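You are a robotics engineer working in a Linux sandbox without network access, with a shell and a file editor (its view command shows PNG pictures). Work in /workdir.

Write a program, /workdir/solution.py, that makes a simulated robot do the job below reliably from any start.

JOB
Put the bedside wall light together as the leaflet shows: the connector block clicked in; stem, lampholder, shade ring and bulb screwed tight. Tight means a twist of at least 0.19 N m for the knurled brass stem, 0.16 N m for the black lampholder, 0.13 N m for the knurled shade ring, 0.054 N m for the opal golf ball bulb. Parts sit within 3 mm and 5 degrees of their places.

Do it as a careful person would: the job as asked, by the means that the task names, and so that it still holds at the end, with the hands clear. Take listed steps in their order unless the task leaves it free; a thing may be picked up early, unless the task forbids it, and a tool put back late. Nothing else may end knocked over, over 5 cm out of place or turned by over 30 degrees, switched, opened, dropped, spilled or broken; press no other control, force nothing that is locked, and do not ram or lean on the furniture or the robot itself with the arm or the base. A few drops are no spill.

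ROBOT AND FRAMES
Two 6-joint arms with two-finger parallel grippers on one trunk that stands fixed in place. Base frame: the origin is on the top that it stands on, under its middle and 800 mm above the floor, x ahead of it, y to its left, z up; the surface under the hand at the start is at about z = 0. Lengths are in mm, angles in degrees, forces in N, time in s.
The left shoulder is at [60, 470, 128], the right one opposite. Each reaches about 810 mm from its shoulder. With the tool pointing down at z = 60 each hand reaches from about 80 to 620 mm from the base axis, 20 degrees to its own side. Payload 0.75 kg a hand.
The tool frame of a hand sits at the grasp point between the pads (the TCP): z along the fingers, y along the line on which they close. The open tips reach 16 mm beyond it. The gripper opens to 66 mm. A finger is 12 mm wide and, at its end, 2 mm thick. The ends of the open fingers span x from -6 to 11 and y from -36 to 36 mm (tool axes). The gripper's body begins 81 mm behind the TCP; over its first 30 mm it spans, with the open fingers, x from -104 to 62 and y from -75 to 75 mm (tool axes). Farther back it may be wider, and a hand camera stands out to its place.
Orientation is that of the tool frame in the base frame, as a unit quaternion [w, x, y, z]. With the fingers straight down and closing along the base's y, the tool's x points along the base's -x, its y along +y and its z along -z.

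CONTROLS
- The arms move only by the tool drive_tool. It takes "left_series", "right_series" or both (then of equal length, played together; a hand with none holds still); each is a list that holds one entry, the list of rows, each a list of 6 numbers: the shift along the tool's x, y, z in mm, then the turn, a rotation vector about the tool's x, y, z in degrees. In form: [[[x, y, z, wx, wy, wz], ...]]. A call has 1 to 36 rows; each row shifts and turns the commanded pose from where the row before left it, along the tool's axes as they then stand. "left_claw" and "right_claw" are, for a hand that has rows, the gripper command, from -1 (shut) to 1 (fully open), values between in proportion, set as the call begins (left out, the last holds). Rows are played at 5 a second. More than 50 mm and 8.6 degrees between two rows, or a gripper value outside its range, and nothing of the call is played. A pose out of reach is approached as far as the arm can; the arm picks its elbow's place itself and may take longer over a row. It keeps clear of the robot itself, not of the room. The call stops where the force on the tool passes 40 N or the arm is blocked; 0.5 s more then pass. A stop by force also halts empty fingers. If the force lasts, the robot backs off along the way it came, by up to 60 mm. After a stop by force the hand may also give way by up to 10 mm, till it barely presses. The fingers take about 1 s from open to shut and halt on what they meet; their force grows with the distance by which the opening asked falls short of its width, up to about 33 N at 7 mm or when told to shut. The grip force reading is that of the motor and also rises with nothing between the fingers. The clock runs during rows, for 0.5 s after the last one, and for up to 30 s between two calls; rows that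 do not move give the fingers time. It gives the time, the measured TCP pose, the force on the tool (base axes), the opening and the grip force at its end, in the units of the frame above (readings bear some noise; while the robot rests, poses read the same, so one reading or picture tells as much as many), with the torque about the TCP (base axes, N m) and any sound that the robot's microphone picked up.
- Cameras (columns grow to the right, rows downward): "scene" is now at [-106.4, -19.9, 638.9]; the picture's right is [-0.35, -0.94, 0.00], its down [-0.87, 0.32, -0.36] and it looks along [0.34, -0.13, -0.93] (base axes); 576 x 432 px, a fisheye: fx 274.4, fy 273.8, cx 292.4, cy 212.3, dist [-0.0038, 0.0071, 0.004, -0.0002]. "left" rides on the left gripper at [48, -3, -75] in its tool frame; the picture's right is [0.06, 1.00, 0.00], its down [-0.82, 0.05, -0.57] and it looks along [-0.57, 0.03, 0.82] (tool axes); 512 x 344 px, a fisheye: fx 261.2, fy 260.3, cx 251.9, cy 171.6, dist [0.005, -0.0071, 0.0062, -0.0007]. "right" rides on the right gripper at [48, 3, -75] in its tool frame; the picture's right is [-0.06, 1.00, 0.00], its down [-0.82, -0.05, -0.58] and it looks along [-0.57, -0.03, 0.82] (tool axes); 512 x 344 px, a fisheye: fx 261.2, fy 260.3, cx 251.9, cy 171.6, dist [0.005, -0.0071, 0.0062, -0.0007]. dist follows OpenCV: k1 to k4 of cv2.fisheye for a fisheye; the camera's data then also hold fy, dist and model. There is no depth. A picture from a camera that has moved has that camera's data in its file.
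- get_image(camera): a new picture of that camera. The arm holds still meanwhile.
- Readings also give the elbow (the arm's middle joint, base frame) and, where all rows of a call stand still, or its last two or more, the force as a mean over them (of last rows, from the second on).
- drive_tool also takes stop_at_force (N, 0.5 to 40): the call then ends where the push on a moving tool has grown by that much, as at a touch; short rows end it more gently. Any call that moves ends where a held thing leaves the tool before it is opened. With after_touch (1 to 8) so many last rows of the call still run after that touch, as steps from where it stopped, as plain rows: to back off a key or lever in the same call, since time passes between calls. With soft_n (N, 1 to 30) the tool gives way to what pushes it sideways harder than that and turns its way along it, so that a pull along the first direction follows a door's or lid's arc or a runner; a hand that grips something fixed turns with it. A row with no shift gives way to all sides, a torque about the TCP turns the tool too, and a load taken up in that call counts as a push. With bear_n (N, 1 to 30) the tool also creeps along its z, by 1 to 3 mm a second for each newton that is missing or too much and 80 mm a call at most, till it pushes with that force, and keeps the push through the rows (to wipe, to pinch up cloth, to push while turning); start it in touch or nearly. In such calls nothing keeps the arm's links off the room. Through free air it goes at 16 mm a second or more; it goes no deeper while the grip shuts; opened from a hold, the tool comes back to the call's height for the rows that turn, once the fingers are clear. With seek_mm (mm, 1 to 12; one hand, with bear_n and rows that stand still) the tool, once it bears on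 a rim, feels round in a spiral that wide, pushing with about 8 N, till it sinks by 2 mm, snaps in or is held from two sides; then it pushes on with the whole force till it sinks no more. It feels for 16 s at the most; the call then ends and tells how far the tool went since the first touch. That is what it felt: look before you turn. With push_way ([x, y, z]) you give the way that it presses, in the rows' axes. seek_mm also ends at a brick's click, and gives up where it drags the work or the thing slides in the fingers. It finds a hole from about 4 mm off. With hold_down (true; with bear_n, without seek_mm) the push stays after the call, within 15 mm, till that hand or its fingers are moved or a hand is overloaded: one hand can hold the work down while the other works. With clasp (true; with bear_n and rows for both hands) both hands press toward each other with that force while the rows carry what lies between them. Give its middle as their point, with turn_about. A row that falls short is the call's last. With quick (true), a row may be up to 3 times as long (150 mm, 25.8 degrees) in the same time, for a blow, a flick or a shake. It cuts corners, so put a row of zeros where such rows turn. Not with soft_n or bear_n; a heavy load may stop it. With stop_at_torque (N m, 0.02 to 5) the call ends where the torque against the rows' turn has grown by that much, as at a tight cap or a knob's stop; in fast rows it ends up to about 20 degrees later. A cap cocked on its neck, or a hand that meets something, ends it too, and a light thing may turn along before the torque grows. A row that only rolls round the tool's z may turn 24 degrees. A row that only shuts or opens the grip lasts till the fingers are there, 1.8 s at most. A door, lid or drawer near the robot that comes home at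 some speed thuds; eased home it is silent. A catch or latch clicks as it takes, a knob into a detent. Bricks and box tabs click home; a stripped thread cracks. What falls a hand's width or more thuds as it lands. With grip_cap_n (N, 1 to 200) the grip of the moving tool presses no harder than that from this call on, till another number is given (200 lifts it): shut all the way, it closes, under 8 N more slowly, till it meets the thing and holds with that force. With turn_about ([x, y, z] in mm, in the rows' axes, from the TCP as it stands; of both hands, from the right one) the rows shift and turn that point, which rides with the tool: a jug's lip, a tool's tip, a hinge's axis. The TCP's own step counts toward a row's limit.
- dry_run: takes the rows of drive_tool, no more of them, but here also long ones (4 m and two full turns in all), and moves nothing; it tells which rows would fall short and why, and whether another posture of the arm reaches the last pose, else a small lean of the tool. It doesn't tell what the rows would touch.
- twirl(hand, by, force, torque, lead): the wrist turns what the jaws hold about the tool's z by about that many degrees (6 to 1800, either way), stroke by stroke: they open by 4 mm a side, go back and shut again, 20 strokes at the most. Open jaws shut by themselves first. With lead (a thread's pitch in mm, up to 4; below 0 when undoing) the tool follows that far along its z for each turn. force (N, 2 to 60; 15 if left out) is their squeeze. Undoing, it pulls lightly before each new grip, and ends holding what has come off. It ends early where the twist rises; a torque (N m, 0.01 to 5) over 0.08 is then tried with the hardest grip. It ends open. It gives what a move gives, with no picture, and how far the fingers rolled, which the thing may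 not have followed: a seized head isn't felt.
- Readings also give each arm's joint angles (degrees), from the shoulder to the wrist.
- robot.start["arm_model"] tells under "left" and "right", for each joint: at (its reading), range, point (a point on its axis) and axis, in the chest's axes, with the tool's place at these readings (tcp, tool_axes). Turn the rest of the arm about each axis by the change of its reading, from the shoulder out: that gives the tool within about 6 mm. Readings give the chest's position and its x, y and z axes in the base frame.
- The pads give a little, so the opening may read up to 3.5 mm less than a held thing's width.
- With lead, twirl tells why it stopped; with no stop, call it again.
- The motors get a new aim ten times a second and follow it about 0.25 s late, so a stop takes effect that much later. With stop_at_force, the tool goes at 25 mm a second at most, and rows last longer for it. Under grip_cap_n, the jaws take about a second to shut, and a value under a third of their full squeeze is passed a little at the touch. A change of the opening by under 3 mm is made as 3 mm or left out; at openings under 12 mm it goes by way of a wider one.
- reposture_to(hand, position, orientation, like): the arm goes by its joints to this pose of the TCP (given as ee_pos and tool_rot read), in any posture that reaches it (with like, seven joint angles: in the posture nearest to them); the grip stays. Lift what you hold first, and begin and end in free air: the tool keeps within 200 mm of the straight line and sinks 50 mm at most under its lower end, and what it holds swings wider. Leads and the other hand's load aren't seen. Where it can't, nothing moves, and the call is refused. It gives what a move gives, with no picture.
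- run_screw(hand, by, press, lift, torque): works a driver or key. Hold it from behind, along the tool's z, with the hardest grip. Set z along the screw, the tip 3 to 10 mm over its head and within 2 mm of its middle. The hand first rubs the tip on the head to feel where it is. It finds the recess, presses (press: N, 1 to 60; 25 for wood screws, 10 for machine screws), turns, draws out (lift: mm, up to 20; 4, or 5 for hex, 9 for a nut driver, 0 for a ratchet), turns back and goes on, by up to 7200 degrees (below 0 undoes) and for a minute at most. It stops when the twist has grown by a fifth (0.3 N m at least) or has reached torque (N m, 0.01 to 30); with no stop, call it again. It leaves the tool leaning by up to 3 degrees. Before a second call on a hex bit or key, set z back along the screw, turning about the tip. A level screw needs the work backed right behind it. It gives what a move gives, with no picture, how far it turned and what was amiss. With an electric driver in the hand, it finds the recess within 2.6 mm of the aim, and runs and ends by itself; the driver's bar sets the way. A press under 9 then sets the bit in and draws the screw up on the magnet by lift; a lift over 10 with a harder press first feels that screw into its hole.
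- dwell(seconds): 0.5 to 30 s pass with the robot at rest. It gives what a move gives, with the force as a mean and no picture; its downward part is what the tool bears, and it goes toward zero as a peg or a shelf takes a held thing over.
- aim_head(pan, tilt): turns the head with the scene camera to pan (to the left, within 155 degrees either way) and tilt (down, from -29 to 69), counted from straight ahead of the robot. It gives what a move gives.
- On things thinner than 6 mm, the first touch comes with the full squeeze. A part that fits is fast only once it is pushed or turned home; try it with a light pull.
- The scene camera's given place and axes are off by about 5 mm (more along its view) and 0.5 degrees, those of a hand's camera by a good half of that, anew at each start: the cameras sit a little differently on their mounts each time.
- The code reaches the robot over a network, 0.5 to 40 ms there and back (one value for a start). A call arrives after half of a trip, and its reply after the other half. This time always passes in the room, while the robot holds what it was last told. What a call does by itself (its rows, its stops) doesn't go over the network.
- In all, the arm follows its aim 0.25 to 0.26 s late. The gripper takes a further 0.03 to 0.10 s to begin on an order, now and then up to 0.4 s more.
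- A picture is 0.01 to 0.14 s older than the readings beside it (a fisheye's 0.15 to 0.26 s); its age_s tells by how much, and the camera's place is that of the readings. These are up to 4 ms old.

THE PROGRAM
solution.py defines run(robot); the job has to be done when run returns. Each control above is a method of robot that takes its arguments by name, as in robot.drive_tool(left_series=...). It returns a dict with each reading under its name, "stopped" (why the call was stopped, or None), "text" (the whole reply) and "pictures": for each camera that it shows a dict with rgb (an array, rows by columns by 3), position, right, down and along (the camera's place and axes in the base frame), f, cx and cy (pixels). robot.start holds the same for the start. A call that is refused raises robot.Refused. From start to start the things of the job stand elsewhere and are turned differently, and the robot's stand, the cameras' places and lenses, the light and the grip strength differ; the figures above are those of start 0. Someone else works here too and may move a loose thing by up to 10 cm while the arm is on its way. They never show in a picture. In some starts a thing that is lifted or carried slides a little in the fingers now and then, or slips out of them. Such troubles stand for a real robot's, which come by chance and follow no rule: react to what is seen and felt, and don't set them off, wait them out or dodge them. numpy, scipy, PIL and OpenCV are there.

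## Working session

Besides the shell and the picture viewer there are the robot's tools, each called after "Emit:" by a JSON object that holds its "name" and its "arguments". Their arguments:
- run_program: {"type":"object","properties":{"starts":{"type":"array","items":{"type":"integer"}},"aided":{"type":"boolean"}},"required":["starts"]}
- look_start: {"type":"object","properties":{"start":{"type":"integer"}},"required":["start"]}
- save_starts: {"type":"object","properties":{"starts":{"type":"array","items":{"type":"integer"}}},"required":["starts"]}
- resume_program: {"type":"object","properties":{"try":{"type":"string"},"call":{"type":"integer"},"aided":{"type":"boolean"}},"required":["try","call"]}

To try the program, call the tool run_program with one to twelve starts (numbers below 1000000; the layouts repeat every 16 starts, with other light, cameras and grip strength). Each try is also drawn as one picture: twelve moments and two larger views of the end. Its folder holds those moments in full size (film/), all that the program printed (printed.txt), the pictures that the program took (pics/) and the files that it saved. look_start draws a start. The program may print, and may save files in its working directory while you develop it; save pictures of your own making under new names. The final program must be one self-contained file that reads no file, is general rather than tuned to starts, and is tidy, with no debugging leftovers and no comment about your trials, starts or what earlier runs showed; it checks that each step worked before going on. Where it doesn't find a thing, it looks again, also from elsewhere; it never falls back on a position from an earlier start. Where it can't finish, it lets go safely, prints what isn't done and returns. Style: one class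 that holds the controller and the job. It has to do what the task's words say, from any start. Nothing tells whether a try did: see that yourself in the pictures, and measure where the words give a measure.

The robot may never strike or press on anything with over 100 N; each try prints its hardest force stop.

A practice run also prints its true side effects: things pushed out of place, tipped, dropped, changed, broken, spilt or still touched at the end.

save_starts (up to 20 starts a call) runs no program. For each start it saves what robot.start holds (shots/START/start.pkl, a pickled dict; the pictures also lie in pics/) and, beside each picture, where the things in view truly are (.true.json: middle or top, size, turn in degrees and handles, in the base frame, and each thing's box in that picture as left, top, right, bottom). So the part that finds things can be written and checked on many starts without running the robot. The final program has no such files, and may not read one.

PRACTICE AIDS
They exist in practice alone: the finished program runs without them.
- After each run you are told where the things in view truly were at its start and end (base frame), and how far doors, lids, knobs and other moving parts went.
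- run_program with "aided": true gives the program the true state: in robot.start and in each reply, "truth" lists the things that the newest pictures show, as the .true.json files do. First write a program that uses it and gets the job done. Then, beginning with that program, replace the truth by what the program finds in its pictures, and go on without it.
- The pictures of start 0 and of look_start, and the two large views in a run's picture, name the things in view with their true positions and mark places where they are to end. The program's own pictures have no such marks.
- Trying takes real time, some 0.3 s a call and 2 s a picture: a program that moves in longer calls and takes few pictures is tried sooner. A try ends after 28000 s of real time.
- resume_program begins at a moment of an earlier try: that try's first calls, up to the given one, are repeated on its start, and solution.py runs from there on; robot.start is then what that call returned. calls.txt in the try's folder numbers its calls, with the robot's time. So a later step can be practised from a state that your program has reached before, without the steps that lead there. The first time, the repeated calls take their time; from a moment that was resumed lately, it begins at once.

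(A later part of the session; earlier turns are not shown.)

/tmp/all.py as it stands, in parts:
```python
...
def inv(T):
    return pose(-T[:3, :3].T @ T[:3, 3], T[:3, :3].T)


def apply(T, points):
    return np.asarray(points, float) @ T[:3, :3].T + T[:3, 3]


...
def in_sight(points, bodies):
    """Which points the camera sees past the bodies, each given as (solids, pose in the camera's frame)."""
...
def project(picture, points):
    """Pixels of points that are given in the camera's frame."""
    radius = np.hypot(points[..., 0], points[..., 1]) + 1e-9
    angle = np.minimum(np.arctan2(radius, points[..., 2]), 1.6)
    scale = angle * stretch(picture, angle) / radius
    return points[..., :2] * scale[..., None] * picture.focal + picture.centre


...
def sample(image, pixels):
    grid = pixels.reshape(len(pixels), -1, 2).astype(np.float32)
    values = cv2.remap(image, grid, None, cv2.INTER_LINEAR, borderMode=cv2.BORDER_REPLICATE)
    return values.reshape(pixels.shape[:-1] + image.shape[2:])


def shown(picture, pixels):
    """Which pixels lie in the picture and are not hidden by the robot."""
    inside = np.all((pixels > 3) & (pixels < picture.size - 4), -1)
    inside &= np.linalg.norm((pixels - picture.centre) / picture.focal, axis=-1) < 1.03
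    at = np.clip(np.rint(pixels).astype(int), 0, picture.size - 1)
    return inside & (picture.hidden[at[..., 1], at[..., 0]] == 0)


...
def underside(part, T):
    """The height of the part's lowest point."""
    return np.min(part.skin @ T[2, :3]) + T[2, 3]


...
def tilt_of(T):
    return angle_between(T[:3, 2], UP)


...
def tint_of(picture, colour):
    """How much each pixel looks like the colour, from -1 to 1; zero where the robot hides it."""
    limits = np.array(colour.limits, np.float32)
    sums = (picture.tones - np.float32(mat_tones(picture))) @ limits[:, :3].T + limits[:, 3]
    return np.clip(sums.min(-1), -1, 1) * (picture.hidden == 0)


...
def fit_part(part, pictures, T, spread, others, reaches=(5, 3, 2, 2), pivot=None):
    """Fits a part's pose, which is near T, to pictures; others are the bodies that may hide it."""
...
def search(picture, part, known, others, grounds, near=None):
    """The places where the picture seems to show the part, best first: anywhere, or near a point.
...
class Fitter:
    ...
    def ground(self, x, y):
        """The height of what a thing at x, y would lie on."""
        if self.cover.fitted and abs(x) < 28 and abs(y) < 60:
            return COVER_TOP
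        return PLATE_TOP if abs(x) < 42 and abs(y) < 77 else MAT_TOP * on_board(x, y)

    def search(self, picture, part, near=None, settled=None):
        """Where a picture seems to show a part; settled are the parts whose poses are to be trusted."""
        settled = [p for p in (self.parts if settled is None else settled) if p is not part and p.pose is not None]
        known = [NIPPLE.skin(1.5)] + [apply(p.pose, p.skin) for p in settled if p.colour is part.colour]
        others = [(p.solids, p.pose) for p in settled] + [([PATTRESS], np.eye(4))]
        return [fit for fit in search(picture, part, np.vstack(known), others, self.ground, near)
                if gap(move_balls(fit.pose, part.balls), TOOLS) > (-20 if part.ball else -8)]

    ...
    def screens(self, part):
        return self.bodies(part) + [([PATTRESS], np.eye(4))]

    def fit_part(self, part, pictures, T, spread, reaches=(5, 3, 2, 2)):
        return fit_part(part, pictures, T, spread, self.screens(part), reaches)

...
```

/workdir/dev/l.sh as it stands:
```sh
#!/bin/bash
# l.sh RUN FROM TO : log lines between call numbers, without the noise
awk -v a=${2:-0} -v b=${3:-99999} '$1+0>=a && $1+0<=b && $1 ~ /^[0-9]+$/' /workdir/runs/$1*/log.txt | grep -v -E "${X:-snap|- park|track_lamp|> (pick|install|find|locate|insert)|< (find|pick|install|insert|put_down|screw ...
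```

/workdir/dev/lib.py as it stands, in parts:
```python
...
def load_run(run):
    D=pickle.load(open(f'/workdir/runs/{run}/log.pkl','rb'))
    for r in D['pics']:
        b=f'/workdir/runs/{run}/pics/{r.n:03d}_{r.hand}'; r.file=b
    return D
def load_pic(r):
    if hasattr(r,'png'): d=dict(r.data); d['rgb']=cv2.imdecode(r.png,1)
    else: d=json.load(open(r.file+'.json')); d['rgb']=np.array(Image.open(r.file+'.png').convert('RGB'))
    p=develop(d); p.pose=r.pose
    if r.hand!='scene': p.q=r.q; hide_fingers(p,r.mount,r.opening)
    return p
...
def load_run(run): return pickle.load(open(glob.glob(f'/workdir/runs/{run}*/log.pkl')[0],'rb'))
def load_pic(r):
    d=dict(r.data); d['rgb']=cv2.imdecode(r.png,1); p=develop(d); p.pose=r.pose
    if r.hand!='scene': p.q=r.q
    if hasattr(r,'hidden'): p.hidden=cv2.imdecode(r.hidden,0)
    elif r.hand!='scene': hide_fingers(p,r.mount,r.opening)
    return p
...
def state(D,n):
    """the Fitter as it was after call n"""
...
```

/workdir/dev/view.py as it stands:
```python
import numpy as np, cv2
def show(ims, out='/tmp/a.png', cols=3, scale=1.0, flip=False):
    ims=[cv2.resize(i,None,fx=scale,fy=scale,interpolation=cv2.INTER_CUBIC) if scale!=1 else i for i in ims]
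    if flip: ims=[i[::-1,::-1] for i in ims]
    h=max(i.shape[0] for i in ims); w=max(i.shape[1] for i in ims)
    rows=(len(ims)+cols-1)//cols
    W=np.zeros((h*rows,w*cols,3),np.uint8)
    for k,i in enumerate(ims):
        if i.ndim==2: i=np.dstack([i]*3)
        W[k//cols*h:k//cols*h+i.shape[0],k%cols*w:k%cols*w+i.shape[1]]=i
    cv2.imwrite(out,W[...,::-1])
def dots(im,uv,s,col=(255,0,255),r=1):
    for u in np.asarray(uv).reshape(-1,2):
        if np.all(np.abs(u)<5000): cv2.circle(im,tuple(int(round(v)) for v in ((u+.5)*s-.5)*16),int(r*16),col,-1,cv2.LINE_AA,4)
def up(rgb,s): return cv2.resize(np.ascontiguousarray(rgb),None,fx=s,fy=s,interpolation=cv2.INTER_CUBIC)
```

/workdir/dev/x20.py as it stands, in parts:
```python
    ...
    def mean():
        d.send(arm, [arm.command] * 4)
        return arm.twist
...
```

```bash
cd /workdir && cat src/b_vision.py | sed -n 1,284p
```

```text
# ------------------------------------------------------------------ solids

# How an edge shows: weights of the fall, from inside to outside, of the
# brightness, the redness and the yellowness, and of any step in brightness.
OAK = (0., 1.6, .6, 0.)
STEEL = (0., -1.6, -.6, 0.)
BRASS = (0., 0., 1., .25)
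BLACK = (-1., 2., 0., 0.)
METAL = (0., 0., 0., 1.5)
HOLE = (0., 0., -1., .25)
WHITE = (1., 0., 0., 0.)
DARK = (-1., 0., 0., 0.)
OPAL = (.4, 0., 0., 1.6)
ORANGE = (0., 1., .4, 0.)
LEVER = (1., -1., 0., 0.)
MAT = (-.4, -2., -1., 0.)
CREASE = (0., 0., 0., 1.)
NONE = (0., 0., 0., 0.)


def edge_rows(points, tangents, outward, look):
    """A row for each point of an edge: its place, tangent, outward direction and look."""
    rows = np.empty((len(points), 13))
    rows[:, :3], rows[:, 3:6], rows[:, 6:9], rows[:, 9:] = points, tangents, outward, look
    return rows


def move_edges(T, edges):
    R = T[:3, :3].T
    return np.hstack([edges[:, :3] @ R + T[:3, 3], edges[:, 3:6] @ R, edges[:, 6:9] @ R, edges[:, 9:]])


def box(low, high, look=NONE, crease=NONE, step=4., fillet=0.):
    """A box between two corners, its edges rounded by the fillet."""
    low, high = np.array(low, float), np.array(high, float)
    middle, half = (low + high) / 2, (high - low) / 2

    def distance(p):
        over = np.abs(p - middle) - half + fillet
        return np.linalg.norm(np.maximum(over, 0), axis=-1) + np.minimum(over.max(-1), 0) - fillet

    def contains(p):
        return np.all(np.abs(p - middle) < half - .15 - .35 * fillet, -1)

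    def edges(eye):
        rows, axes, ends = [np.zeros((0, 13))], np.eye(3), {-1: low + fillet, 1: high - fillet}
        for (i, j, k), a, b in product(((0, 1, 2), (1, 2, 0), (2, 0, 1)), (-1, 1), (-1, 1)):
            faces = int(a * (eye[j] - ends[a][j]) > 0) + int(b * (eye[k] - ends[b][k]) > 0)
            shows = (NONE, look, crease)[faces]
            if any(shows):
                run = np.linspace(ends[-1][i], ends[1][i], int(2 * (half[i] - fillet) / step + .01) + 2)
                foot, out = ends[a][j] * axes[j] + ends[b][k] * axes[k], a * axes[j] + b * axes[k]
                side = unit((eye - foot)[k] * axes[j] - (eye - foot)[j] * axes[k])
                foot = foot + fillet * (side * np.sign(side @ out) if faces == 1 else unit(out))
                rows.append(edge_rows(run[1:-1, None] * axes[i] + foot, axes[i], out, shows))
        return np.vstack(rows)

    def skin(spacing):
        grid = np.stack(np.meshgrid(*(np.linspace(a, b, int((b - a) / spacing) + 2) for a, b in zip(low, high))), -1)
        return grid[np.any((grid == low) | (grid == high), -1)]

    return Record(middle=middle, radius=np.linalg.norm(half),
                  distance=distance, contains=contains, edges=edges, skin=skin)


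def lathed(outline, look=NONE, crease=NONE, step=3., rims=None):
    """A body turned about z from an outline of (radius, z), anticlockwise.

    rims may give a corner of the outline its own looks, as an outer edge and as a crease;
    a crease's outside is the side that comes first in the outline.
    """
    outline = np.array(outline, float)
    sides = np.roll(outline, -1, 0) - outline
    normals = unit(sides)[:, ::-1] * (1, -1)
    low, (width, top) = outline[:, 1].min(), outline.max(0)
    grid = np.zeros((int(10 * (top - low)) + 11, int(10 * width) + 6), np.uint8)
    cv2.fillPoly(grid, [np.rint(10 * (outline - (0, low - .5))).astype(np.int32)], 1)
    grid = cv2.erode(grid, np.ones((5, 5), np.uint8)) > 0

    def distance(p):
        flat = np.stack([np.hypot(p[..., 0], p[..., 1]), p[..., 2]], -1)[..., None, :] - outline
        run = np.clip(np.sum(flat * sides, -1) / np.sum(sides ** 2, -1), 0, 1)
        return np.linalg.norm(flat - run[..., None] * sides, axis=-1).min(-1) * np.where(contains(p), -1, 1)

    def contains(p):
        row = np.clip(10 * (p[..., 2] - low + .5), 0, grid.shape[0] - 1).astype(int)
        column = np.minimum(10 * np.hypot(p[..., 0], p[..., 1]), grid.shape[1] - 1).astype(int)
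        return grid[row, column]

    def edges(eye):
        rows = []
        away, bearing = np.hypot(eye[0], eye[1]) + 1e-6, np.arctan2(eye[1], eye[0])
        for i, (r, z) in enumerate(outline):
            n0, n1, side = normals[i - 1], normals[i], sides[i]
            if r > 0:
                a = np.linspace(0, 2 * np.pi, max(12, int(2 * np.pi * r / step)), endpoint=False)
                out = np.c_[np.cos(a), np.sin(a), 0 * a]
                faces = sum((n[0] * (out @ eye - r) + n[1] * (eye[2] - z) > 0).astype(int) for n in (n0, n1))
                convex = n0[0] * n1[1] - n0[1] * n1[0] > 0
                n = np.where(faces[:, None] == 2, (n0 + n1)[::-1] * (1, -1), n0 + n1)
                looks = (rims or {}).get(i, (look if convex else NONE, crease if n0 @ n1 < .8 else NONE))
                rows.append(edge_rows(r * out + z * UP, out[:, [1, 0, 2]] * (-1, 1, 0), n[:, :1] * out + n[:, 1:] * UP,
                                      np.array((NONE,) + looks)[faces]))
            cosine = (r - n1[1] / n1[0] * (eye[2] - z)) / away if n1[0] > .1 else 2
            for way in (-1, 1) if abs(cosine) < 1 else ():
                a = bearing + way * np.arccos(cosine)
                frame = np.array([[np.cos(a), np.sin(a), 0], UP])
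                run = np.linspace(0, 1, int(np.linalg.norm(side) / step + .01) + 2)[1:-1, None]
                rows.append(edge_rows((outline[i] + run * side) @ frame, unit(side) @ frame, n1 @ frame, look))
        rows = np.vstack(rows)
        rows = rows[np.any(rows[:, 9:], 1)]
        beside = rows[:, :3] + .8 * unit(rows[:, 6:9])
        behind = beside[:, None] + unit(beside - eye)[:, None] * np.arange(1, 45, 1.5)[:, None]
        return rows[~(np.all(rows[:, 9:] == look, 1) & contains(behind).any(1))]

    def skin(spacing):
        return np.array([(r * np.cos(a), r * np.sin(a), z) for corner, side in zip(outline, sides)
                         for r, z in np.linspace(corner, corner + side, int(np.linalg.norm(side) / spacing) + 1, False)
                         for a in np.linspace(0, 2 * np.pi, 4 * int(1.6 * r / spacing) + 4, False)])

    return Record(middle=np.array([0, 0, (low + top) / 2]), radius=np.hypot(width, (top - low) / 2),
                  distance=distance, contains=contains, edges=edges, skin=skin)


def in_sight(points, bodies):
    """Which points the camera sees past the bodies, each given as (solids, pose in the camera's frame)."""
    seen = np.ones(len(points), bool)
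    rays, far = unit(points), np.linalg.norm(points, axis=1)
    spread = np.linspace(0, 1, 70) ** 1.5
    for solids, T in bodies:
        for solid in solids:
            middle = apply(T, solid.middle)
            closest = rays @ middle
            half = np.sqrt(np.clip(solid.radius ** 2 - middle @ middle + closest ** 2, 0, None))
            near, end = np.maximum(closest - half, 0), np.minimum(closest + half, far - .5)
            test = np.flatnonzero(seen & (end > near))
            if len(test):
                depth = end[test, None] - spread * (end - near)[test, None]
                seen[test] = ~solid.contains(apply(inv(T), rays[test, None] * depth[..., None])).any(1)
    return seen


# ---------------------------------------------------------------- pictures

def develop(data):
    """A fisheye picture with its lens, split into brightness, redness and yellowness."""
    axes = np.array([data['right'], data['down'], data['along']], float).T
    rgb = cv2.GaussianBlur(data['rgb'].astype(np.float32), (0, 0), .6)
    r, g, b = cv2.split(np.log(cv2.GaussianBlur(rgb, (0, 0), .5) + 10))
    return Record(focal=np.array([data['f'], data['fy']]), centre=np.array([data['cx'], data['cy']]),
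                  dist=np.array(data['dist']), given=pose(data['position'], nearest_rotation(axes)),
                  rgb=rgb, tones=np.dstack([(r + g + b) / 3, r - g, g - b]),
                  size=np.array(r.shape[::-1]), hidden=np.zeros(r.shape, np.uint8))


def stretch(picture, angle):
    a, k = angle * angle, picture.dist
    return 1 + a * (k[0] + a * (k[1] + a * (k[2] + a * k[3])))


def project(picture, points):
    """Pixels of points that are given in the camera's frame."""
    radius = np.hypot(points[..., 0], points[..., 1]) + 1e-9
    angle = np.minimum(np.arctan2(radius, points[..., 2]), 1.6)
    scale = angle * stretch(picture, angle) / radius
    return points[..., :2] * scale[..., None] * picture.focal + picture.centre


def rays_of(picture, pixels):
    m = (np.asarray(pixels, float) - picture.centre) / picture.focal
    angle = radius = np.hypot(m[..., 0], m[..., 1]) + 1e-9
    for _ in range(5):
        angle = radius / stretch(picture, angle)
    return np.concatenate([m * (np.sin(angle) / radius)[..., None], np.cos(angle)[..., None]], -1)


def sample(image, pixels):
    grid = pixels.reshape(len(pixels), -1, 2).astype(np.float32)
    values = cv2.remap(image, grid, None, cv2.INTER_LINEAR, borderMode=cv2.BORDER_REPLICATE)
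    return values.reshape(pixels.shape[:-1] + image.shape[2:])


def shown(picture, pixels):
    """Which pixels lie in the picture and are not hidden by the robot."""
    inside = np.all((pixels > 3) & (pixels < picture.size - 4), -1)
    inside &= np.linalg.norm((pixels - picture.centre) / picture.focal, axis=-1) < 1.03
    at = np.clip(np.rint(pixels).astype(int), 0, picture.size - 1)
    return inside & (picture.hidden[at[..., 1], at[..., 0]] == 0)


def marks(picture, edges):
    """Pixels and outward normals of edges that are given in the camera's frame."""
    at = project(picture, edges[:, :3])
    normal = unit(project(picture, edges[:, :3] + .1 * edges[:, 3:6]) - at)[:, ::-1] * (1, -1)
    outward = project(picture, edges[:, :3] + .1 * edges[:, 6:9]) - at
    return at, normal * np.where(np.sum(normal * outward, 1) < 0, -1, 1)[:, None]


def profiles(image, at, normal, steps):
    along = normal[:, ::-1] * (1, -1)
    line = at[:, None] + steps[None, :, None] * normal[:, None]
    return sum(sample(image, line + side * along[:, None]) for side in (-1.3, 0, 1.3)) / 3


def response(fall, look):
    return np.sum(fall * look[..., :3], -1) + np.abs(fall[..., 0]) * look[..., 3]


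def find_edges(picture, at, normal, look, reach):
    """How far along each normal its edge lies, and how clearly it shows."""
    steps = np.arange(-reach - 1.5, reach + 1.75, .5)
    tones = profiles(picture.tones, at, normal, steps)
    strength = response(tones[:, :-4] - tones[:, 4:], look[:, None])
    steps, before, here, after = steps[3:-3], strength[:, :-2], strength[:, 1:-1], strength[:, 2:]
    peaks = np.where((here >= before) & (here > after), here, 0)
    best = np.argmax(np.sqrt(np.clip(peaks, 0, .5)) * np.exp(-.5 * (steps / reach) ** 2), 1)
    pick = np.arange(len(at)), best
    bend = np.minimum(before[pick] - 2 * here[pick] + after[pick], -1e-6)
    offset = steps[best] + np.clip(.25 * (before[pick] - after[pick]) / bend, -.5, .5)
    steps = np.arange(-2.5, 2.75, .5)
    colours = profiles(picture.rgb, at + offset[:, None] * normal, normal, steps)
    slope = np.sum(np.diff(colours, axis=1) * unit(colours[:, -1] - colours[:, 0])[:, None], -1)
    slope = np.clip(slope, 0, None) ** 2 + 1e-6
    offset += np.clip(slope @ (steps[1:] - .25) / slope.sum(1), -1, 1)
    return offset, np.clip((peaks[pick] - .03) / .12, 0, 1)


def visible_edges(picture, solids, T, others=()):
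    """The edges of a body that show in the picture, in the body's frame; T is its pose in the camera's."""
    edges = np.vstack([solid.edges(inv(T)[:3, 3]) for solid in solids])
    edges = edges[shown(picture, project(picture, apply(T, edges[:, :3])))]
    return edges[in_sight(apply(T, edges[:, :3]), [(solids, T)] + list(others))]


def fit_edges(sights, spread, reaches=(8, 5, 3, 2, 2), x=None):
    """Fits bodies to the edges in pictures.

    A sight is (picture, solids, place, others): place(x) is the pose of the solids in the
    camera's frame and others are the bodies that may hide them.  The unknowns x are
    expected near zero, within spread.  Support counts the points that lie on an edge.
    """
    spread = np.asarray(spread, float)
    x = np.zeros(len(spread)) if x is None else np.array(x, float)
    for reach in reaches:
        slopes, offsets, weights = [np.zeros((0, len(x)))], [np.zeros(0)], [np.zeros(0)]
        for picture, solids, place, others in sights:
            T = place(x)
            edges = visible_edges(picture, solids, T, others)
            if len(edges):
                at, normal = marks(picture, move_edges(T, edges))
                offset, clear = find_edges(picture, at, normal, edges[:, 9:], reach)
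                nudged = np.array([apply(place(x + d), edges[:, :3]) for d in .01 * np.eye(len(x))])
                slopes.append(100 * np.sum((project(picture, nudged) - at) * normal, -1).T)
                offsets.append(offset)
                weights.append(clear)
        A, b, clear = np.vstack(slopes), np.concatenate(offsets), np.concatenate(weights)
        step = np.zeros(len(x))
        for width in reach * np.array([1., .7, .5, .4, .4, .4]):
            w = clear / (1 + ((b - A @ step) / width) ** 2) ** 2
            step = np.linalg.solve(A.T @ (A * w[:, None]) + np.diag(spread ** -2.), A.T @ (w * b) - x / spread ** 2)
        x = x + step
    support = np.sum(clear * np.exp(-.5 * ((b - A @ step) / .8) ** 2))
    return Record(x=x, slopes=A * np.sqrt(w)[:, None], support=support, count=len(b), share=support / max(len(b), 1),
                  merit=support - .3 * len(b))


def firm_evidence(slopes):
    """What the points of a fit tell about its unknowns, without what only a few stray points tell."""
    for _ in range(4):
        sway = np.sum(slopes @ np.linalg.inv(slopes.T @ slopes + np.eye(slopes.shape[1])) * slopes, 1)
        slopes = slopes[sway < .2]
    return slopes.T @ slopes


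def edge_scores(picture, edges, poses, blur=1.5):
    """How well a body's edges lie on the picture's at each of several poses close to each other."""
    normal = marks(picture, move_edges(poses[len(poses) // 2], edges))[1]
    at = project(picture, np.einsum('kij,nj->kni', poses[:, :3, :3], edges[:, :3]) + poses[:, None, :3, 3])
    tones = cv2.GaussianBlur(picture.tones, (0, 0), blur)
    fall = sample(tones, at - 1.5 * blur * normal) - sample(tones, at + 1.5 * blur * normal)
    return np.mean(np.tanh(response(fall, edges[:, 9:]) / .3) * shown(picture, at), 1)
```

```bash
cd /workdir && cat > dev/locstat.py <<'EOF'
exec(open('/workdir/dev/lib.py').read())
import re,os
for run in sys.argv[1:]:
    D=load_run(run); L=open(glob.glob(f'/workdir/runs/{run}*/log.txt')[0]).read().splitlines()
    for l in L:
        m=re.match(r'\s*(\d+)\s+\d+\s+< locate (True|False) ([a-z ]+): mine \[(.*?)\] t([\d.]+) ERR\S* \[(.*?)\]',l)
        if not m: continue
        n=int(m[1]); part=m[3]; err=np.linalg.norm(np.array(m[6].split(),float))
        marks=[k for k in D['marks'] if k>=n]
        later=[r for r in D['pics'] if r.n>n]
        pics=[r for r in D['pics'] if r.n<=n and r.hand!='scene'][-2:]
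        if not later: continue
        T=later[0].poses[part]
        if T is None: continue
        s=state(D,n); P=[p for p in s.parts if p.name==part][0]
        if np.linalg.norm(apply(T,P.middle)-np.array(m[4].split(),float))>.5: continue
        ps=[load_pic(r) for r in pics]; f=s.fit_part(P,ps,T,(1,1,1,1,1,1),(2,2)); tt=[]
        for p in ps:
            pts=apply(inv(p.pose)@f.pose,P.skin); px=project(p,pts); ok=shown(p,px)&in_sight(pts,[(S,inv(p.pose)@X) for S,X in s.screens(P)])
            tt.append(sample(tint_of(p,P.colour),px[ok][:30000]).mean() if ok.any() else np.nan)
        mid=apply(T,P.middle)
        print(run[:11],n,m[2][0],'%-16s'%part,'err %5.1f'%err,'t%5.1f'%tilt_of(T),'share %.2f/%d'%(f.share,f.count),'tint',np.round(tt,2),'air %.1f'%(underside(P,T)-s.ground(*mid[:2])), 'BAD' if err>6 else '')
EOF
(python3 dev/locstat.py 034_start39 031_start29 031_start33 031_start34 031_start36 031_start37 030_start24 030_start32 030_start41 030_start42 > /tmp/l1.txt 2>&1 &
python3 dev/locstat.py 031_start39 031_start40 031_start41 032_start36 033_start36 030_start43 030_start44 030_start45 030_start46 > /tmp/l2.txt 2>&1; wait); cat /tmp/l1.txt /tmp/l2.txt | grep -v Warn > /tmp/l.txt; wc -l /tmp/l.txt; grep -E "BAD|Error" /tmp/l.txt; python3 - <<'EOF'
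import re,collections,numpy as np
d=collections.defaultdict(list)
for l in open('/tmp/l.txt'):
    m=re.search(r' T ([a-z ]+?)\s+err\s+([\d.]+) t\s*([\d.]+) share ([\d.]+)/\d+ tint \[(.*?)\] air (\S+)',l)
    if m and 'BAD' not in l: d[m[1]].append([float(m[4]),np.nanmin(np.array(m[5].split(),float)),np.nanmean(np.array(m[5].split(),float)),float(m[6])])
np.set_printoptions(precision=2,suppress=True)
for k,v in d.items(): v=np.array(v); print(k,len(v),'min',v.min(0),'med',np.median(v,0),'max',v.max(0))
EOF
```

```text
24 /tmp/l.txt
TypeError: 'list' object is not callable
TypeError: 'list' object is not callable
```

```bash
cd /workdir && sed -i 's/marks=\[k for k in D.*$/pass/' dev/locstat.py && cat > /tmp/agg.py <<'EOF'
import re,collections,numpy as np
d=collections.defaultdict(list)
for l in open('/tmp/l.txt'):
    m=re.search(r' T ([a-z ]+?)\s+err\s+([\d.]+) t\s*([\d.]+) share ([\d.]+)/\d+ tint \[(.*?)\] air (\S+)',l)
    if m and 'BAD' not in l: d[m[1]].append([float(m[4]),np.nanmin(np.array(m[5].split(),float)),np.nanmean(np.array(m[5].split(),float)),float(m[6])])
np.set_printoptions(precision=2,suppress=True)
for k,v in d.items(): v=np.array(v); print(k,len(v),'min',v.min(0),'med',np.median(v,0),'max',v.max(0))
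EOF
(python3 dev/locstat.py 034_start39 031_start29 031_start33 031_start34 031_start36 031_start37 030_start24 030_start32 030_start41 030_start42 > /tmp/l1.txt 2>&1 &
python3 dev/locstat.py 031_start39 031_start40 031_start41 032_start36 033_start36 030_start43 030_start44 030_start45 030_start46 > /tmp/l2.txt 2>&1; wait); cat /tmp/l1.txt /tmp/l2.txt | grep -v Warn > /tmp/l.txt; wc -l /tmp/l.txt; grep -E "BAD|Error" /tmp/l.txt; python3 /tmp/agg.py
```

```text
96 /tmp/l.txt
NameError: name 'make_parts' is not defined
031_start40 598 T bulb             err   7.4 t 60.0 share 0.87/216 tint [ 0.13 -0.14] air -7.7 BAD
030_start44 531 T bulb             err   6.1 t 71.3 share 0.93/181 tint [ 0.25 -0.15] air 1.0 BAD
connector block 9 min [ 0.86 -0.18  0.24  0.1 ] med [0.92 0.29 0.39 0.3 ] max [0.96 0.52 0.55 0.5 ]
brass cover 13 min [ 0.62  0.52  0.67 -1.3 ] med [0.77 0.83 0.85 0.2 ] max [0.96 0.92 0.93 0.5 ]
stem 15 min [ 0.64  0.65  0.67 -0.3 ] med [0.67 0.78 0.82 0.  ] max [0.82 0.91 0.92 1.4 ]
cup 8 min [ 0.74  0.85  0.86 -0.1 ] med [0.77 0.89 0.91 0.5 ] max [0.82 0.92 0.94 0.6 ]
lampholder 18 min [ 0.62  0.85  0.9  -2.4 ] med [ 0.88  0.92  0.94 -0.35] max [0.95 0.96 0.97 0.7 ]
shade 8 min [0.98 0.48 0.65 0.  ] med [0.99 0.67 0.78 0.25] max [0.99 0.85 0.87 0.5 ]
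shade ring 11 min [0.8  0.41 0.66 0.  ] med [0.83 0.72 0.81 0.6 ] max [0.87 0.92 0.94 0.8 ]
bulb 6 min [ 0.82 -0.52 -0.4  -5.1 ] med [ 0.86 -0.29 -0.1   0.4 ] max [ 0.88 -0.03  0.11  1.2 ]
```

```bash
cd /workdir && python3 dev/locstat.py 034_start39 031_start29 031_start33 031_start34 031_start36 031_start37 030_start24 030_start32 030_start41 030_start42 > /tmp/l1.txt 2>&1;  cat /tmp/l1.txt /tmp/l2.txt | grep -v Warn > /tmp/l.txt; wc -l /tmp/l.txt; grep -E "BAD|Error|^034" /tmp/l.txt; python3 /tmp/agg.py
```

```text
200 /tmp/l.txt
034_start39 421 T shade ring       err   1.7 t 28.1 share 0.88/281 tint [0.87 0.71] air 0.7 
034_start39 454 T shade ring       err   1.1 t 21.6 share 0.80/268 tint [0.4  0.87] air 66.9 
034_start39 483 T shade ring       err 111.7 t 89.9 share 0.59/194 tint [0.21 0.38] air 11.7 BAD
034_start39 498 F shade ring       err 125.7 t 87.9 share 0.43/172 tint [ 0.06 -0.1 ] air -0.0 BAD
034_start39 549 T shade ring       err 347.1 t 93.5 share 0.59/192 tint [0.31 0.62] air 2.3 BAD
034_start39 591 F shade ring       err 138.2 t100.6 share 0.08/163 tint [-0.71 -0.38] air 2.2 BAD
034_start39 598 F shade ring       err 138.2 t100.6 share 0.07/59 tint [  nan -0.99] air 2.2 BAD
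034_start39 608 F shade ring       err 138.2 t100.6 share 0.00/0 tint [nan nan] air 2.2 BAD
034_start39 619 F shade ring       err 138.2 t100.6 share 0.14/44 tint [  nan -0.99] air 2.2 BAD
031_start37 587 T bulb             err   9.3 t 70.6 share 0.84/200 tint [-0.15 -0.12] air -0.1 BAD
031_start40 598 T bulb             err   7.4 t 60.0 share 0.87/216 tint [ 0.13 -0.14] air -7.7 BAD
030_start44 531 T bulb             err   6.1 t 71.3 share 0.93/181 tint [ 0.25 -0.15] air 1.0 BAD
shade ring 25 min [ 0.64 -1.   -0.02  0.  ] med [0.81 0.72 0.81 0.6 ] max [ 0.88  0.95  0.96 66.9 ]
connector block 18 min [ 0.86 -0.18  0.24 -0.3 ] med [0.92 0.34 0.48 0.3 ] max [0.96 0.6  0.64 0.5 ]
brass cover 22 min [ 0.62  0.5   0.64 -2.  ] med [0.78 0.83 0.85 0.2 ] max [0.97 0.94 0.94 0.6 ]
stem 34 min [ 0.62  0.63  0.67 -1.1 ] med [0.7  0.81 0.83 0.1 ] max [0.85 0.91 0.92 1.9 ]
cup 20 min [ 0.74  0.85  0.86 -0.1 ] med [0.78 0.9  0.92 0.5 ] max [0.83 0.94 0.95 0.7 ]
lampholder 40 min [ 0.62  0.68  0.78 -2.4 ] med [ 0.88  0.92  0.94 -0.2 ] max [0.96 0.97 0.97 1.2 ]
shade 18 min [ 0.98  0.43  0.61 -0.1 ] med [0.99 0.65 0.77 0.3 ] max [0.99 0.9  0.9  0.8 ]
bulb 13 min [ 0.82 -0.52 -0.4  -8.3 ] med [ 0.87 -0.26 -0.09  0.5 ] max [0.93 0.14 0.23 1.7 ]
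```

```bash
cd /workdir && grep -E " T shade ring" /tmp/l.txt | sort -k10 | awk '{print}' | grep -v -E "share 0\.(7[5-9]|8|9)"; echo; grep -E " T (lampholder|stem|brass)" /tmp/l.txt | grep -E "share 0\.6[0-4]"; dev/l.sh 034_start39 440 500 | cut -c1-170
```

```text
034_start39 549 T shade ring       err 347.1 t 93.5 share 0.59/192 tint [0.31 0.62] air 2.3 BAD
034_start39 483 T shade ring       err 111.7 t 89.9 share 0.59/194 tint [0.21 0.38] air 11.7 BAD
031_start33 430 T shade ring       err   2.0 t  0.0 share 0.64/196 tint [-1.    0.96] air 0.3 

031_start34 136 T stem             err   2.5 t  0.0 share 0.62/201 tint [0.78 0.65] air 0.1 
031_start36 263 T lampholder       err   0.6 t103.0 share 0.64/228 tint [0.94 0.98] air -0.4 
033_start36 111 T stem             err   1.0 t  0.0 share 0.64/195 tint [0.67 0.66] air 0.3 
030_start45 73 T brass cover      err   1.6 t  0.0 share 0.62/223 tint [0.82 0.52] air 0.2 
030_start46 247 T lampholder       err   2.0 t 94.7 share 0.62/230 tint [0.86 0.96] air -2.4 
 440 888 < recover 
 440 888 == MARK find shade ring
 446 906 < locate False shade ring: mine [103.5 27.1 27.5] t30.0 ERR [78.5 3.1 -108.5] t22 y-70 
 446 906 == MARK inspect shade ring
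 446 906 > inspect shade ring
 450 917 fit shade ring <[0.0 0.0 122.2] t0.0 h0> -> <[0.9 -0.0 121.5] t1.5 h-0> 0.14 of 163
 450 917 fit shade ring <[0.0 0.0 131.2] t0.0 h0> -> <[1.2 -1.4 129.3] t4.7 h0> 0.18 of 190
 450 917 fit shade ring <[0.0 0.0 140.2] t0.0 h0> -> <[-0.6 -0.2 136.5] t2.6 h0> 0.23 of 235
 450 917 fit shade ring <[0.0 0.0 149.2] t0.0 h0> -> <[-0.5 -1.6 150.0] t4.5 h0> 0.08 of 273
 450 917 < inspect False shade ring: mine [26.3 24.5 136.2] t22.1 ERR [1.3 0.5 0.2] t22 y-70 
 454 923 < locate True shade ring: mine [25.6 24.9 135.9] t21.6 ERR [0.6 0.9 -0.1] t22 y-70 
 454 923 - choose_move move(shade ring right tilt 0 w 43 final True <[27.3 26.6 129.9] t21.6 h-135> -> <[0.0 0.0 122.2] t0.0 h60>) 
 457 932 - confirm (<[27.7 27.3 130.0] t22.0 h-135>,0.8) [r [10.0 7.8 195.5] t21 r26 o66.0 F[-3.6 -9.4 -2.7] tw-0.05] shade ring: mine [26.0 25.6 136.0] t22.0 ERR [1.0 1.
 459 934 - confirm (<[27.5 27.1 130.1] t22.4 h-135>,0.3) [r [17.8 17.9 164.2] t22 r28 o66.0 F[0.5 2.3 4.0] tw-0.03] shade ring: mine [25.8 25.4 136.0] t22.4 ERR [0.8 1.4 
 465 942 - shut [r [20.6 20.7 153.1] t22 r29 o41.7 F[0.4 1.1 -0.7] tw0.00] 
 467 944 - measure_held fit(0.58 of 120 x[-0.6 -0.1 -0.1 0.0 -1.2 0.0]) shade ring: mine [23.9 26.5 162.4] t23.4 ERR [0.9 1.5 -0.6] t22 y-70 grip <[-0.7 0.1 24.8] t178.9 
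 470 955 - measure_held fit(0.55 of 120 x[-0.9 -0.2 -0.1 0.0 -0.9 0.0]) shade ring: mine [-1.2 0.9 171.6] t0.6 ERR [-0.2 -0.1 -1.4] t2 y116 grip <[-1.7 -0.2 24.7] t178.0 
 470 955 - carry [r [-0.3 1.5 189.8] t1 r-165 foot [-1.2 0.8 165.1] t0.6 o41.7 F[6.1 15.0 4.8] tw-0.04] 
 471 957 DROP shade ring [r [1.6 -21.8 191.0] t2 r-166 foot [0.7 -22.4 166.3] t0.5 o41.7 F[5.2 12.3 3.5] tw-0.01]
 473 963 XX insert it slipped out of the fingers [r [1.7 -21.6 191.3] t2 r-166 o0.0 F[-1.2 -3.2 -1.5] tw-0.03]
 473 963 > recover move(shade ring right tilt 0 w 43 final True <[27.3 26.6 129.9] t21.6 h-135> -> <[0.0 0.0 122.2] t0.0 h60>)
 477 971 < recover 
 477 971 == MARK find shade ring
 483 990 < locate True shade ring: mine [51.9 -48.4 45.4] t89.9 ERR [46.9 -27.4 -97.6] t53 y123 
 483 990 - choose_move move(shade ring right tilt 90 w 13 final False <[58.3 -48.4 45.3] t89.9 h-180> -> <[-105.0 43.5 33.6] t90.0 h90>) cpu 38
 486 1022 XX confirm it has been moved [r [50.3 -86.5 84.6] t45 r-95 o20.7 F[-5.9 -5.6 0.6] tw0.03]
 486 1022 > recover move(shade ring right tilt 90 w 13 final False <[58.3 -48.4 45.3] t89.9 h-180> -> <[-105.0 43.5 33.6] t90.0 h90>)
 490 1030 < recover 
 490 1030 == MARK find shade ring
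 498 1050 < locate False shade ring: mine [52.3 -61.6 33.8] t87.9 ERR [47.3 -40.6 -109.2] t53 y123 
```

```bash
cd /workdir && cat src/o_handle.py; grep -n "phantoms" src/*.py
```

```text
    # ------------------------------------------------------------ planning

    def best_spin(self, move, T, rise):
        """How awkward it is at best to have the hand on the part at T, and the part's pose spun to suit."""
        arm, part, choices, best = move.arm, move.part, [], (np.inf, None)
        for spin in part.spins:
            tool, path = T @ spin @ move.hold.tool, []
            steps = (tool, tool @ shift(z=-BACK), shift(z=rise) @ tool, tool @ shift(z=-BACK / 2))
            askew = abs(abs(tool[2, 1]) - move.hold.slant)
            for step in steps if tool[2, 2] < .1 and askew < .6 else ():
                q = motor_angles(arm, step)
                if slack(arm, q) < 1 or abs(q[3]) > 100 or abs(q[5]) > 165 or path and np.abs(q - path[0]).max() > 40:
                    break
                path.append(q)
            if len(path) == len(steps):
                cramped = max(0, 15 - min(slack(arm, q) for q in path))
                cost = cramped / 4 + abs(path[0][3]) / 45 + abs(path[0][5]) / 120 + 6 * askew
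                choices.append((cost, len(choices), path, T @ spin))
        hand, bodies = hand_balls(move.opening), self.obstacles(arm, part)
        tips = np.r_[np.linalg.norm(hand[:, :3], axis=1) < move.opening / 2 + 18, np.zeros(10, bool)]
        for cost, _, path, spun in sorted(choices):
            if cost < best[0]:
                balls = np.array([arm_balls(arm, q, hand) for q in path])
                near, far = gap(np.vstack(balls[:, tips]), bodies, 8), gap(np.vstack(balls[:, ~tips]), bodies, 20)
                if near > 1 and far > 3:
                    best = min(best, (cost + (8 - near) / 4 + (20 - far) / 6, spun), key=lambda b: b[0])
        return best

    def moves(self, part, holds, gape=GAPE):
        """The ways to take a part; a hand or a hold that has failed on it costs more."""
        return [Record(arm=arm, part=part, hold=hold, opening=min(hold.width + gape, 66), poses=[],
                       cost=hold.cost + sum(2 + 2 * (move.hold is hold) for move in part.failures if move.arm is arm))
                for hold, arm in product(holds, self.arms)]

    def narrow(self, moves, T, rise=LIFT):
        """Those of the moves, best first, whose hold also serves with the part at T."""
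        kept = []
        for move in moves:
            cost, spun = self.best_spin(move, T, rise)
            if spun is not None:
                kept.append(altered(move, cost=move.cost + cost, poses=move.poses + [spun]))
        return sorted(kept, key=lambda move: move.cost)

    def free_places(self, part, rest):
        """Other poses on the board with room round them, the nearest to the lamp's near side first."""
        bodies, here = self.bodies(part) + [(BENCH[1:] + FIXTURES, np.eye(4))], apply(part.pose, part.middle)
        places = sorted(product((-105, -85, -50, 0, 50, 90), range(-300, 301, 25)),
                        key=lambda p: np.hypot(p[0] + 105, .6 * (p[1] - self.arms[0].base[1, 3])))
        for (x, y), yaw in product(places, (90, 0, 180, 270) if any(rest) else (90,)):
            T = resting(part, rest, yaw, x, y, MAT_TOP)
            balls = move_balls(T, part.balls)
            changed = abs(tilt_of(T) - tilt_of(part.pose)) > 45 or np.hypot(*(here[:2] - (x, y))) > 50
            if changed and on_board(*balls[:, :2].T, 12).all() and gap(balls, bodies) > 20:
                yield T

    def choose_transfer(self, part, fitters=()):
        """A move that puts a part down elsewhere, as nearly ready for one of the fitters as can be; or None."""
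        def serves(move, rest):
            return min(turn(*rest)[2] @ spin @ move.hold.tool[:, 2] for spin in part.spins) < -.3

        rests, holds = part.rests + part.odd, sorted(part.holds + part.spare, key=lambda hold: hold.cost)
        takers = [self.narrow(self.moves(part, holds, gape), part.pose) for gape in (GAPE, GAPE / 2)]
        for (rank, rest), moves in product(enumerate(rests), takers):
            righters = [move for move in self.moves(part, holds)
                        if serves(move, rest) and any(serves(move, better) for better in rests[:rank])]
            then, found = righters[:12] if rank and fitters else fitters, []
            moves = [move for move in moves if serves(move, rest)][:8]
            for T in islice(self.free_places(part, rest), 60 if moves else 0):
                later = self.narrow(then, T)
                found += [altered(move, cost=move.cost + sum(after.cost for after in later[:1]))
                          for move in (self.narrow(moves, T)[:1] if later or not then else ())]
                if len(found) >= 6:
                    break
            if found:
                move = min(found, key=lambda move: move.cost)
                return altered(move, start=move.poses[0], end=move.poses[1], final=False)
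        return None

    def make_room(self, part):
        """A move that takes the nearest loose part away from one that no hand can get at."""
        balls = move_balls(part.pose, part.balls)
        loose = [other for other in self.parts if other is not part and not other.fitted and other.pose is not None]
        rooms = [gap(balls, [(other.solids, other.pose)], 50) for other in loose]
        for room, other in sorted(zip(rooms, loose), key=lambda pair: pair[0]):
            move = room < 50 and self.locate(other, apply(other.pose, other.middle)) and self.choose_transfer(other)
            if move:
                return move
        raise RuntimeError('no hand can take it from where it lies')

    def choose_move(self, part):
        """The next move for a part: onto the lamp, or else one that leads up to that."""
        fitters = self.narrow(self.moves(part, part.holds), part.seat, part.above)
        demand(fitters, 'no hand can bring it to its seat')
        direct = self.narrow(fitters, part.pose)
        transfer = (not direct or len(part.failures) > 2) and self.choose_transfer(part, fitters[:4])
        if direct and not transfer:
            return altered(direct[0], start=direct[0].poses[1], end=direct[0].poses[0], final=True)
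        return transfer or self.make_room(part)

    # ------------------------------------------------------------ handling

    def holding(self, arm):
        return -5.5 < arm.opening - arm.width < 2 and arm.opening > .8

    def check_hold(self, arm, moved=True):
        if not self.holding(arm):
            arm.held = None
            raise RuntimeError('it slipped out of the fingers')
        demand(moved, 'the hand met something')

    def confirm(self, arm, part, start):
        """Checks from close by that the part still lies at start, and gives that pose more exactly."""
        fit = self.fit_part(part, [self.snap(arm)], start, (3, 3, .2, .7, .7, 4), (6, 4, 3, 2))
        moved, part.taker = np.linalg.norm(fit.x[:3]), arm
        demand((fit.share > .4 or fit.count < 15) and moved < 6 and abs(fit.x[5]) < 8, 'it has been moved')
        part.pose, part.taker = fit.pose, None
        return fit.pose, moved

    def approach(self, move):
        """Brings the hand to just before the part, as wide open as there is room for; gives the part's pose."""
        arm, part, hold, start = move.arm, move.part, move.hold, move.start
        before = hold.tool @ shift(z=-min(24, np.ptp(apply(inv(hold.tool), part.skin)[:, 2])))
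        path = [motor_angles(arm, start @ T) for T in (hold.tool @ shift(z=-BACK), before)]
        for opening in np.linspace(66, move.opening, 4):
            if self.clearance(arm, path, self.obstacles(arm, part), hand_balls(opening)) > 8:
                break
        if abs(opening - arm.opening) > 3:
            self.spread(arm, opening)
        self.travel(arm, path[0])
        start, _ = self.confirm(arm, part, start)
        for _ in range(4):
            self.settle(arm, start @ before, 1.2)
            start, moved = self.confirm(arm, part, start)
            if moved < 1.5:
                return start
        raise RuntimeError('it does not lie still')

    def pick(self, move):
        """Takes the part, lifts it, and measures how it sits in the fingers."""
        arm, part, hold, start = move.arm, move.part, move.hold, self.approach(move)
        tool = start @ hold.tool
        if move.opening < arm.opening - 3:
            self.spread(arm, move.opening)
        for goal, within in ((shift(z=.7) @ tool, 6), (tool, 3)):
            demand(self.slide(arm, goal, .15), 'the fingers met something')
            miss = apply(inv(tool), self.tool(arm)[:3, 3])
            demand(miss[2] > -within and np.linalg.norm(miss) < 8, 'the fingers met something')
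        self.settle(arm, tool, .9, 4)
        self.shut(arm, part.squeeze)
        arm.width = hold.width
        demand(self.holding(arm), 'the fingers missed it')
        arm.held, arm.grip = part, inv(self.tool(arm)) @ start
        arm.grip = shift(y=-apply(arm.grip, inv(start)[:3] @ np.r_[tool[:3, 3], 1])[1]) @ arm.grip
        rise = max(LIFT, part.seat[2, 3] + part.above - start[2, 3]) if self.on_lamp(part) else LIFT
        self.check_hold(arm, self.slide(arm, shift(z=rise) @ self.tool(arm), .25))
        self.measure_held(arm)

    def carry(self, arm, T):
        """Brings the held part near a pose, and measures it there."""
        goal = motor_angles(arm, T @ inv(arm.grip))
        demand(slack(arm, goal) > -2, 'it sits badly in the fingers')
        self.park(self.other(arm))
        self.check_hold(arm, self.follow(arm, self.route(arm, goal), .8))
        self.measure_held(arm)

    def hover(self, arm, T, within=.8):
        """Brings the held part's foot exactly to a pose."""
        self.settle(arm, T @ inv(arm.grip), within, 5, arm.grip[:3, 3])
        self.check_hold(arm)

    def lower(self, arm, T):
        """Lowers the held part toward a pose, and gives the pose that it gets to."""
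        self.check_hold(arm, self.slide(arm, T @ inv(arm.grip), .1, free=False, still=2))
        arm.held.pose = self.tool(arm) @ arm.grip
        return arm.held.pose

    def release(self, arm, gape=GAPE):
        """Stops pressing, and opens the fingers."""
        self.follow(arm, [arm.q], free=False)
        self.spread(arm, min(arm.width + gape, 66))
        arm.held = None

    def withdraw(self, arm):
        """Draws the empty hand back along its fingers, or else upward."""
        for goal in (self.tool(arm) @ shift(z=-BACK), shift(z=BACK) @ self.tool(arm)):
            if slack(arm, motor_angles(arm, goal)) > -4:
                self.slide(arm, goal)
                break
        self.spread(arm, 66)

    def put_down(self, arm, T):
        part = arm.held
        self.carry(arm, shift(z=LIFT) @ T)
        self.hover(arm, shift(z=6) @ T, 1.5)
        self.lower(arm, shift(z=-1.5) @ T)
        self.release(arm)
        self.withdraw(arm)
        part.pose, part.leads = pose(np.r_[part.pose[:2, 3], T[2, 3]], T[:3, :3]), None

    def put_back(self, move):
        """Puts the held part down where it was taken, as it now sits in the fingers."""
        part, T = move.part, move.start @ move.hold.tool @ move.arm.grip
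        floor = max(underside(part, move.start), self.ground(*apply(T, part.middle)[:2]))
        self.put_down(move.arm, shift(z=floor - underside(part, T)) @ T)
src/m_motion.py:17:        self.scenery, self.phantoms, self.landmarks, self.sounds = [], [], BENCH, []
src/m_motion.py:69:        return self.scenery + self.phantoms + self.bodies(but) + [(MAST, true_base(arm, arm.faults)), claim]
src/p_job.py:207:            self.phantoms = [(part.solids, shift(z=z) @ part.seat) for z in (0, part.entry) if handled]
src/p_job.py:209:        self.phantoms = []
```

```bash
cd /workdir && cat src/m_motion.py; cat dev/ed.py dev/ck.py
```

```text
def demand(condition, trouble):
    """Breaks off the present step unless the condition holds."""
    if not condition:
        raise RuntimeError(trouble)


class Fitter:
    """Puts the wall light together."""

    def __init__(self, robot):
        self.robot = robot
        self.arms = [make_arm(robot.start, hand) for hand in ('left', 'right')]
        self.parts = make_parts()
        self.block, self.cover, _, _, _, self.shade, _, _ = self.parts
        self.scenery, self.phantoms, self.landmarks, self.sounds = [], [], BENCH, []
        self.note(robot.start)

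    # -------------------------------------------------------------- motion

    def note(self, reply):
        self.reply = reply
        self.sounds.append(str(reply.get('heard', '')))
        for arm in self.arms:
            arm.q, arm.opening = read_joints(arm, reply), reply[arm.hand + '_opening']

    def send(self, arm, commands, opening=None, **options):
        """Plays commands for the joints as rows for the tool; tells whether all were played."""
        arm.parked = False
        for first in range(0, len(commands), 36):
            aims = [forward(arm, q)[0] for q in [arm.command] + commands[first:first + 36]]
            call = {arm.hand + '_series': [[untwist(inv(a) @ b).round(5).tolist() for a, b in zip(aims, aims[1:])]]}
            if opening is not None:
                call[arm.hand + '_claw'] = float(np.clip(opening / 33 - 1, -1, 1))
            self.note(self.robot.drive_tool(**call, **options))
            if self.reply['stopped'] or 'out of reach' in self.reply['text']:
                arm.command = arm.q - (0 if self.reply['stopped'] else lag(arm, arm.q, 0))
                return False
            arm.command = commands[first:first + 36][-1]
        return True

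    def follow(self, arm, path, speed=1., still=1, free=True, **options):
        """Leads the joints along a path of angles, commanding each ahead by its lag."""
        ways, here, commands = play_of(arm, arm.q, arm.command), arm.q, []
        for q in paced(arm, [arm.q] + list(path), speed):
            ways = np.clip(ways + (q - here) / .04, -1, 1)
            last, ahead, here = (commands or [arm.command])[-1], limited(arm, q - lag(arm, q, ways)), q
            commands += paced(arm, [last, ahead], 1.55, ease=False)
        done = self.send(arm, commands + commands[-1:] * still, **options)
        if done and free:
            ways = np.where(np.abs(ways) == 1, ways, play_of(arm, arm.q, arm.command))
            arm.command = arm.command + .7 * (arm.q - lag(arm, arm.q, ways) - arm.command)
        return done

    def tool(self, arm):
        return true_tool(arm, arm.q)

    def other(self, arm):
        return self.arms[arm is self.arms[0]]

    def bodies(self, but=None):
        return [(part.solids, part.pose) for part in self.parts if part.pose is not None and part is not but]

    def obstacles(self, arm, but=None):
        """What an arm keeps clear of, with the other arm parked or else about to lower what it holds."""
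        other = self.other(arm)
        claim = bulk(other, other.q, (0, 25)) if other.held else bulk(other, other.home)
        return self.scenery + self.phantoms + self.bodies(but) + [(MAST, true_base(arm, arm.faults)), claim]

    def clearance(self, arm, path, bodies, hand):
        return gap(np.vstack([arm_balls(arm, q, hand) for q in path]), bodies)

    def route(self, arm, goal):
        """A free path to the goal.

        It is straight, or higher, or has the arm drawn in or swung round the mast's front; where
        none of these is free, the best of them is bent at random till it is.
        """
        hand, other = hand_balls(arm.opening), self.other(arm)
        bodies = self.obstacles(arm, arm.held) + [bulk(other, other.q)]
        if arm.held:
            hand = np.vstack([hand, move_balls(arm.grip, arm.held.balls)])
        ends = [(balls[:, :3], gaps(balls, bodies, 14)) for balls in (arm_balls(arm, q, hand) for q in (arm.q, goal))]

        def lack(via):
            """How far a path falls short of the least room, and of the wanted; both are less near a tight end."""
            balls = np.array([arm_balls(arm, q, hand) for q in paced(arm, [arm.q] + via + [goal], .6, ease=False)])
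            rooms = gaps(np.vstack(balls), bodies, 14).reshape(balls.shape[:2])
            wanted = np.min([room - 1.5 + .15 * np.linalg.norm(balls[..., :3] - at, axis=-1) for at, room in ends], 0)
            return max(0, np.max(np.minimum(wanted, 4) - 2 - rooms)), np.max(np.minimum(wanted, 12) - rooms)

        def raised(q, height):
            lifted = motor_angles(arm, shift(z=height) @ true_tool(arm, q)) if height else q
            near = slack(arm, lifted) > -5 and abs(lifted - q).max() < 90
            return limited(arm, lifted) if near else q - (0, height / 8, 0, 0, 0, 0)

        def level(height):
            return [raised(q, max(0, height - true_tool(arm, q)[2, 3])) for q in (arm.q, goal)]

        def folded(q, share):
            return q + share * (arm.home - q) * (0, 1, 1, 1, 1, 0)

        def swung(q, by):
            return np.r_[min(arm.q[0], goal[0]) - by, q[1:]]

        def jostled(q):
            other = q + dice.normal(size=6) * dice.choice((0, 3, 10))
            return limited(arm, other) if slack(arm, other) > min(0, slack(arm, q)) else q

        levels = [level(height) for height in (0, 90, 120, 160, 200, 250, 290)]
        vias = levels + [[a, folded(a, share), folded(b, share), b] for share in (.3, .6, 1) for a, b in levels[::2]]
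        vias += [[a, swung(a, by), swung(b, by), b] for by in (0, 8, 16) for a, b in levels[::2]]
        best, dice = (np.inf, np.inf, []), np.random.default_rng(0)
        for count in range(len(vias) + 400):
            if best[1] <= 0 or best[0] <= 0 and count >= len(vias):
                break
            via = vias[count] if count < len(vias) else [jostled(q) for q in best[2]]
            best = min(best, (*lack(via), via), key=lambda way: way[:2])
        demand(best[0] <= 0, 'the arm has no free way')
        return best[2] + [goal]

    def travel(self, arm, goal):
        if not self.other(arm).held:
            self.park(self.other(arm))
        demand(self.follow(arm, self.route(arm, goal), .8 if arm.held else 1.3), 'the arm was stopped on its way')

    def park(self, arm):
        if not arm.parked:
            demand(self.follow(arm, self.route(arm, arm.home), 1.4), 'the arm was stopped on its way back')
            arm.parked = True

    def slide(self, arm, goal, speed=.3, **options):
        """Moves the tool straight to a pose."""
        path = line(arm, self.tool(arm), goal)
        demand(slack(arm, path[-1]) > -4 and np.abs(np.diff([arm.q] + path, axis=0)).max() < 30, 'out of reach')
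        return self.follow(arm, path, speed, **options)

    def settle(self, arm, goal, within=.7, tries=6, point=(0, 0, 0)):
        """Corrects the tool's pose till a point that rides with it is where the goal has it."""
        for _ in range(tries):
            miss = apply(self.tool(arm), point) - apply(goal, point)
            if np.linalg.norm(miss * (1, 1, .5)) < within and angle_between(self.tool(arm)[:3, 0], goal[:3, 0]) < 1.5:
                break
            demand(self.slide(arm, goal, .4), 'the hand met something')

    def roll(self, arm, angle, pace, still=0, **options):
        """Rolls the hand clockwise, or back, to an angle of the wrist, by so many degrees a row."""
        goal = np.r_[arm.command[:5], arm.sense * angle]
        rows = int(abs(goal[5] - arm.command[5]) / pace) + 1
        return self.send(arm, list(np.linspace(arm.command, goal, rows + 1)[1:]) + [goal] * still, **options)

    def spread(self, arm, opening):
        self.send(arm, [arm.command] * 4, opening, grip_cap_n=200)

    def shut(self, arm, squeeze):
        """Shuts the fingers, and waits till they press."""
        self.send(arm, [arm.command] * (8 if squeeze >= 8 else 12), 0, grip_cap_n=squeeze)
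        for _ in range(4):
            if self.reply[arm.hand + '_grasp_force'] < .6 * min(squeeze, 20):
                self.send(arm, [arm.command] * 3)
def sub(p,a,b,n=1):
    p='/workdir/'+(p if '/' in p else 'src/'+p+'.py'); s=open(p).read(); assert s.count(a)==n,(p,a,s.count(a)); open(p,'w').write(s.replace(a,b))
def between(p,a,b,new):
    p='/workdir/'+(p if '/' in p else 'src/'+p+'.py'); s=open(p).read(); i=s.index(a); j=s.index(b,i+1) if b else len(s); open(p,'w').write(s[:i]+new+s[j:])
"""ck.py RUN CALL -> writes /tmp/ck.py with the checkpoint"""
import sys,pickle,zlib,base64
D=pickle.load(open(__import__('glob').glob(f'/workdir/runs/{sys.argv[1]}*/log.pkl')[0],'rb'))
if len(sys.argv)<3: print({k:v['tag'] for k,v in D['marks'].items()})
else: open('/tmp/ck.py','w').write('CHECKPOINT=%r\n'%base64.b64encode(zlib.compress(pickle.dumps(D['marks'][int(sys.argv[2])]))))
```

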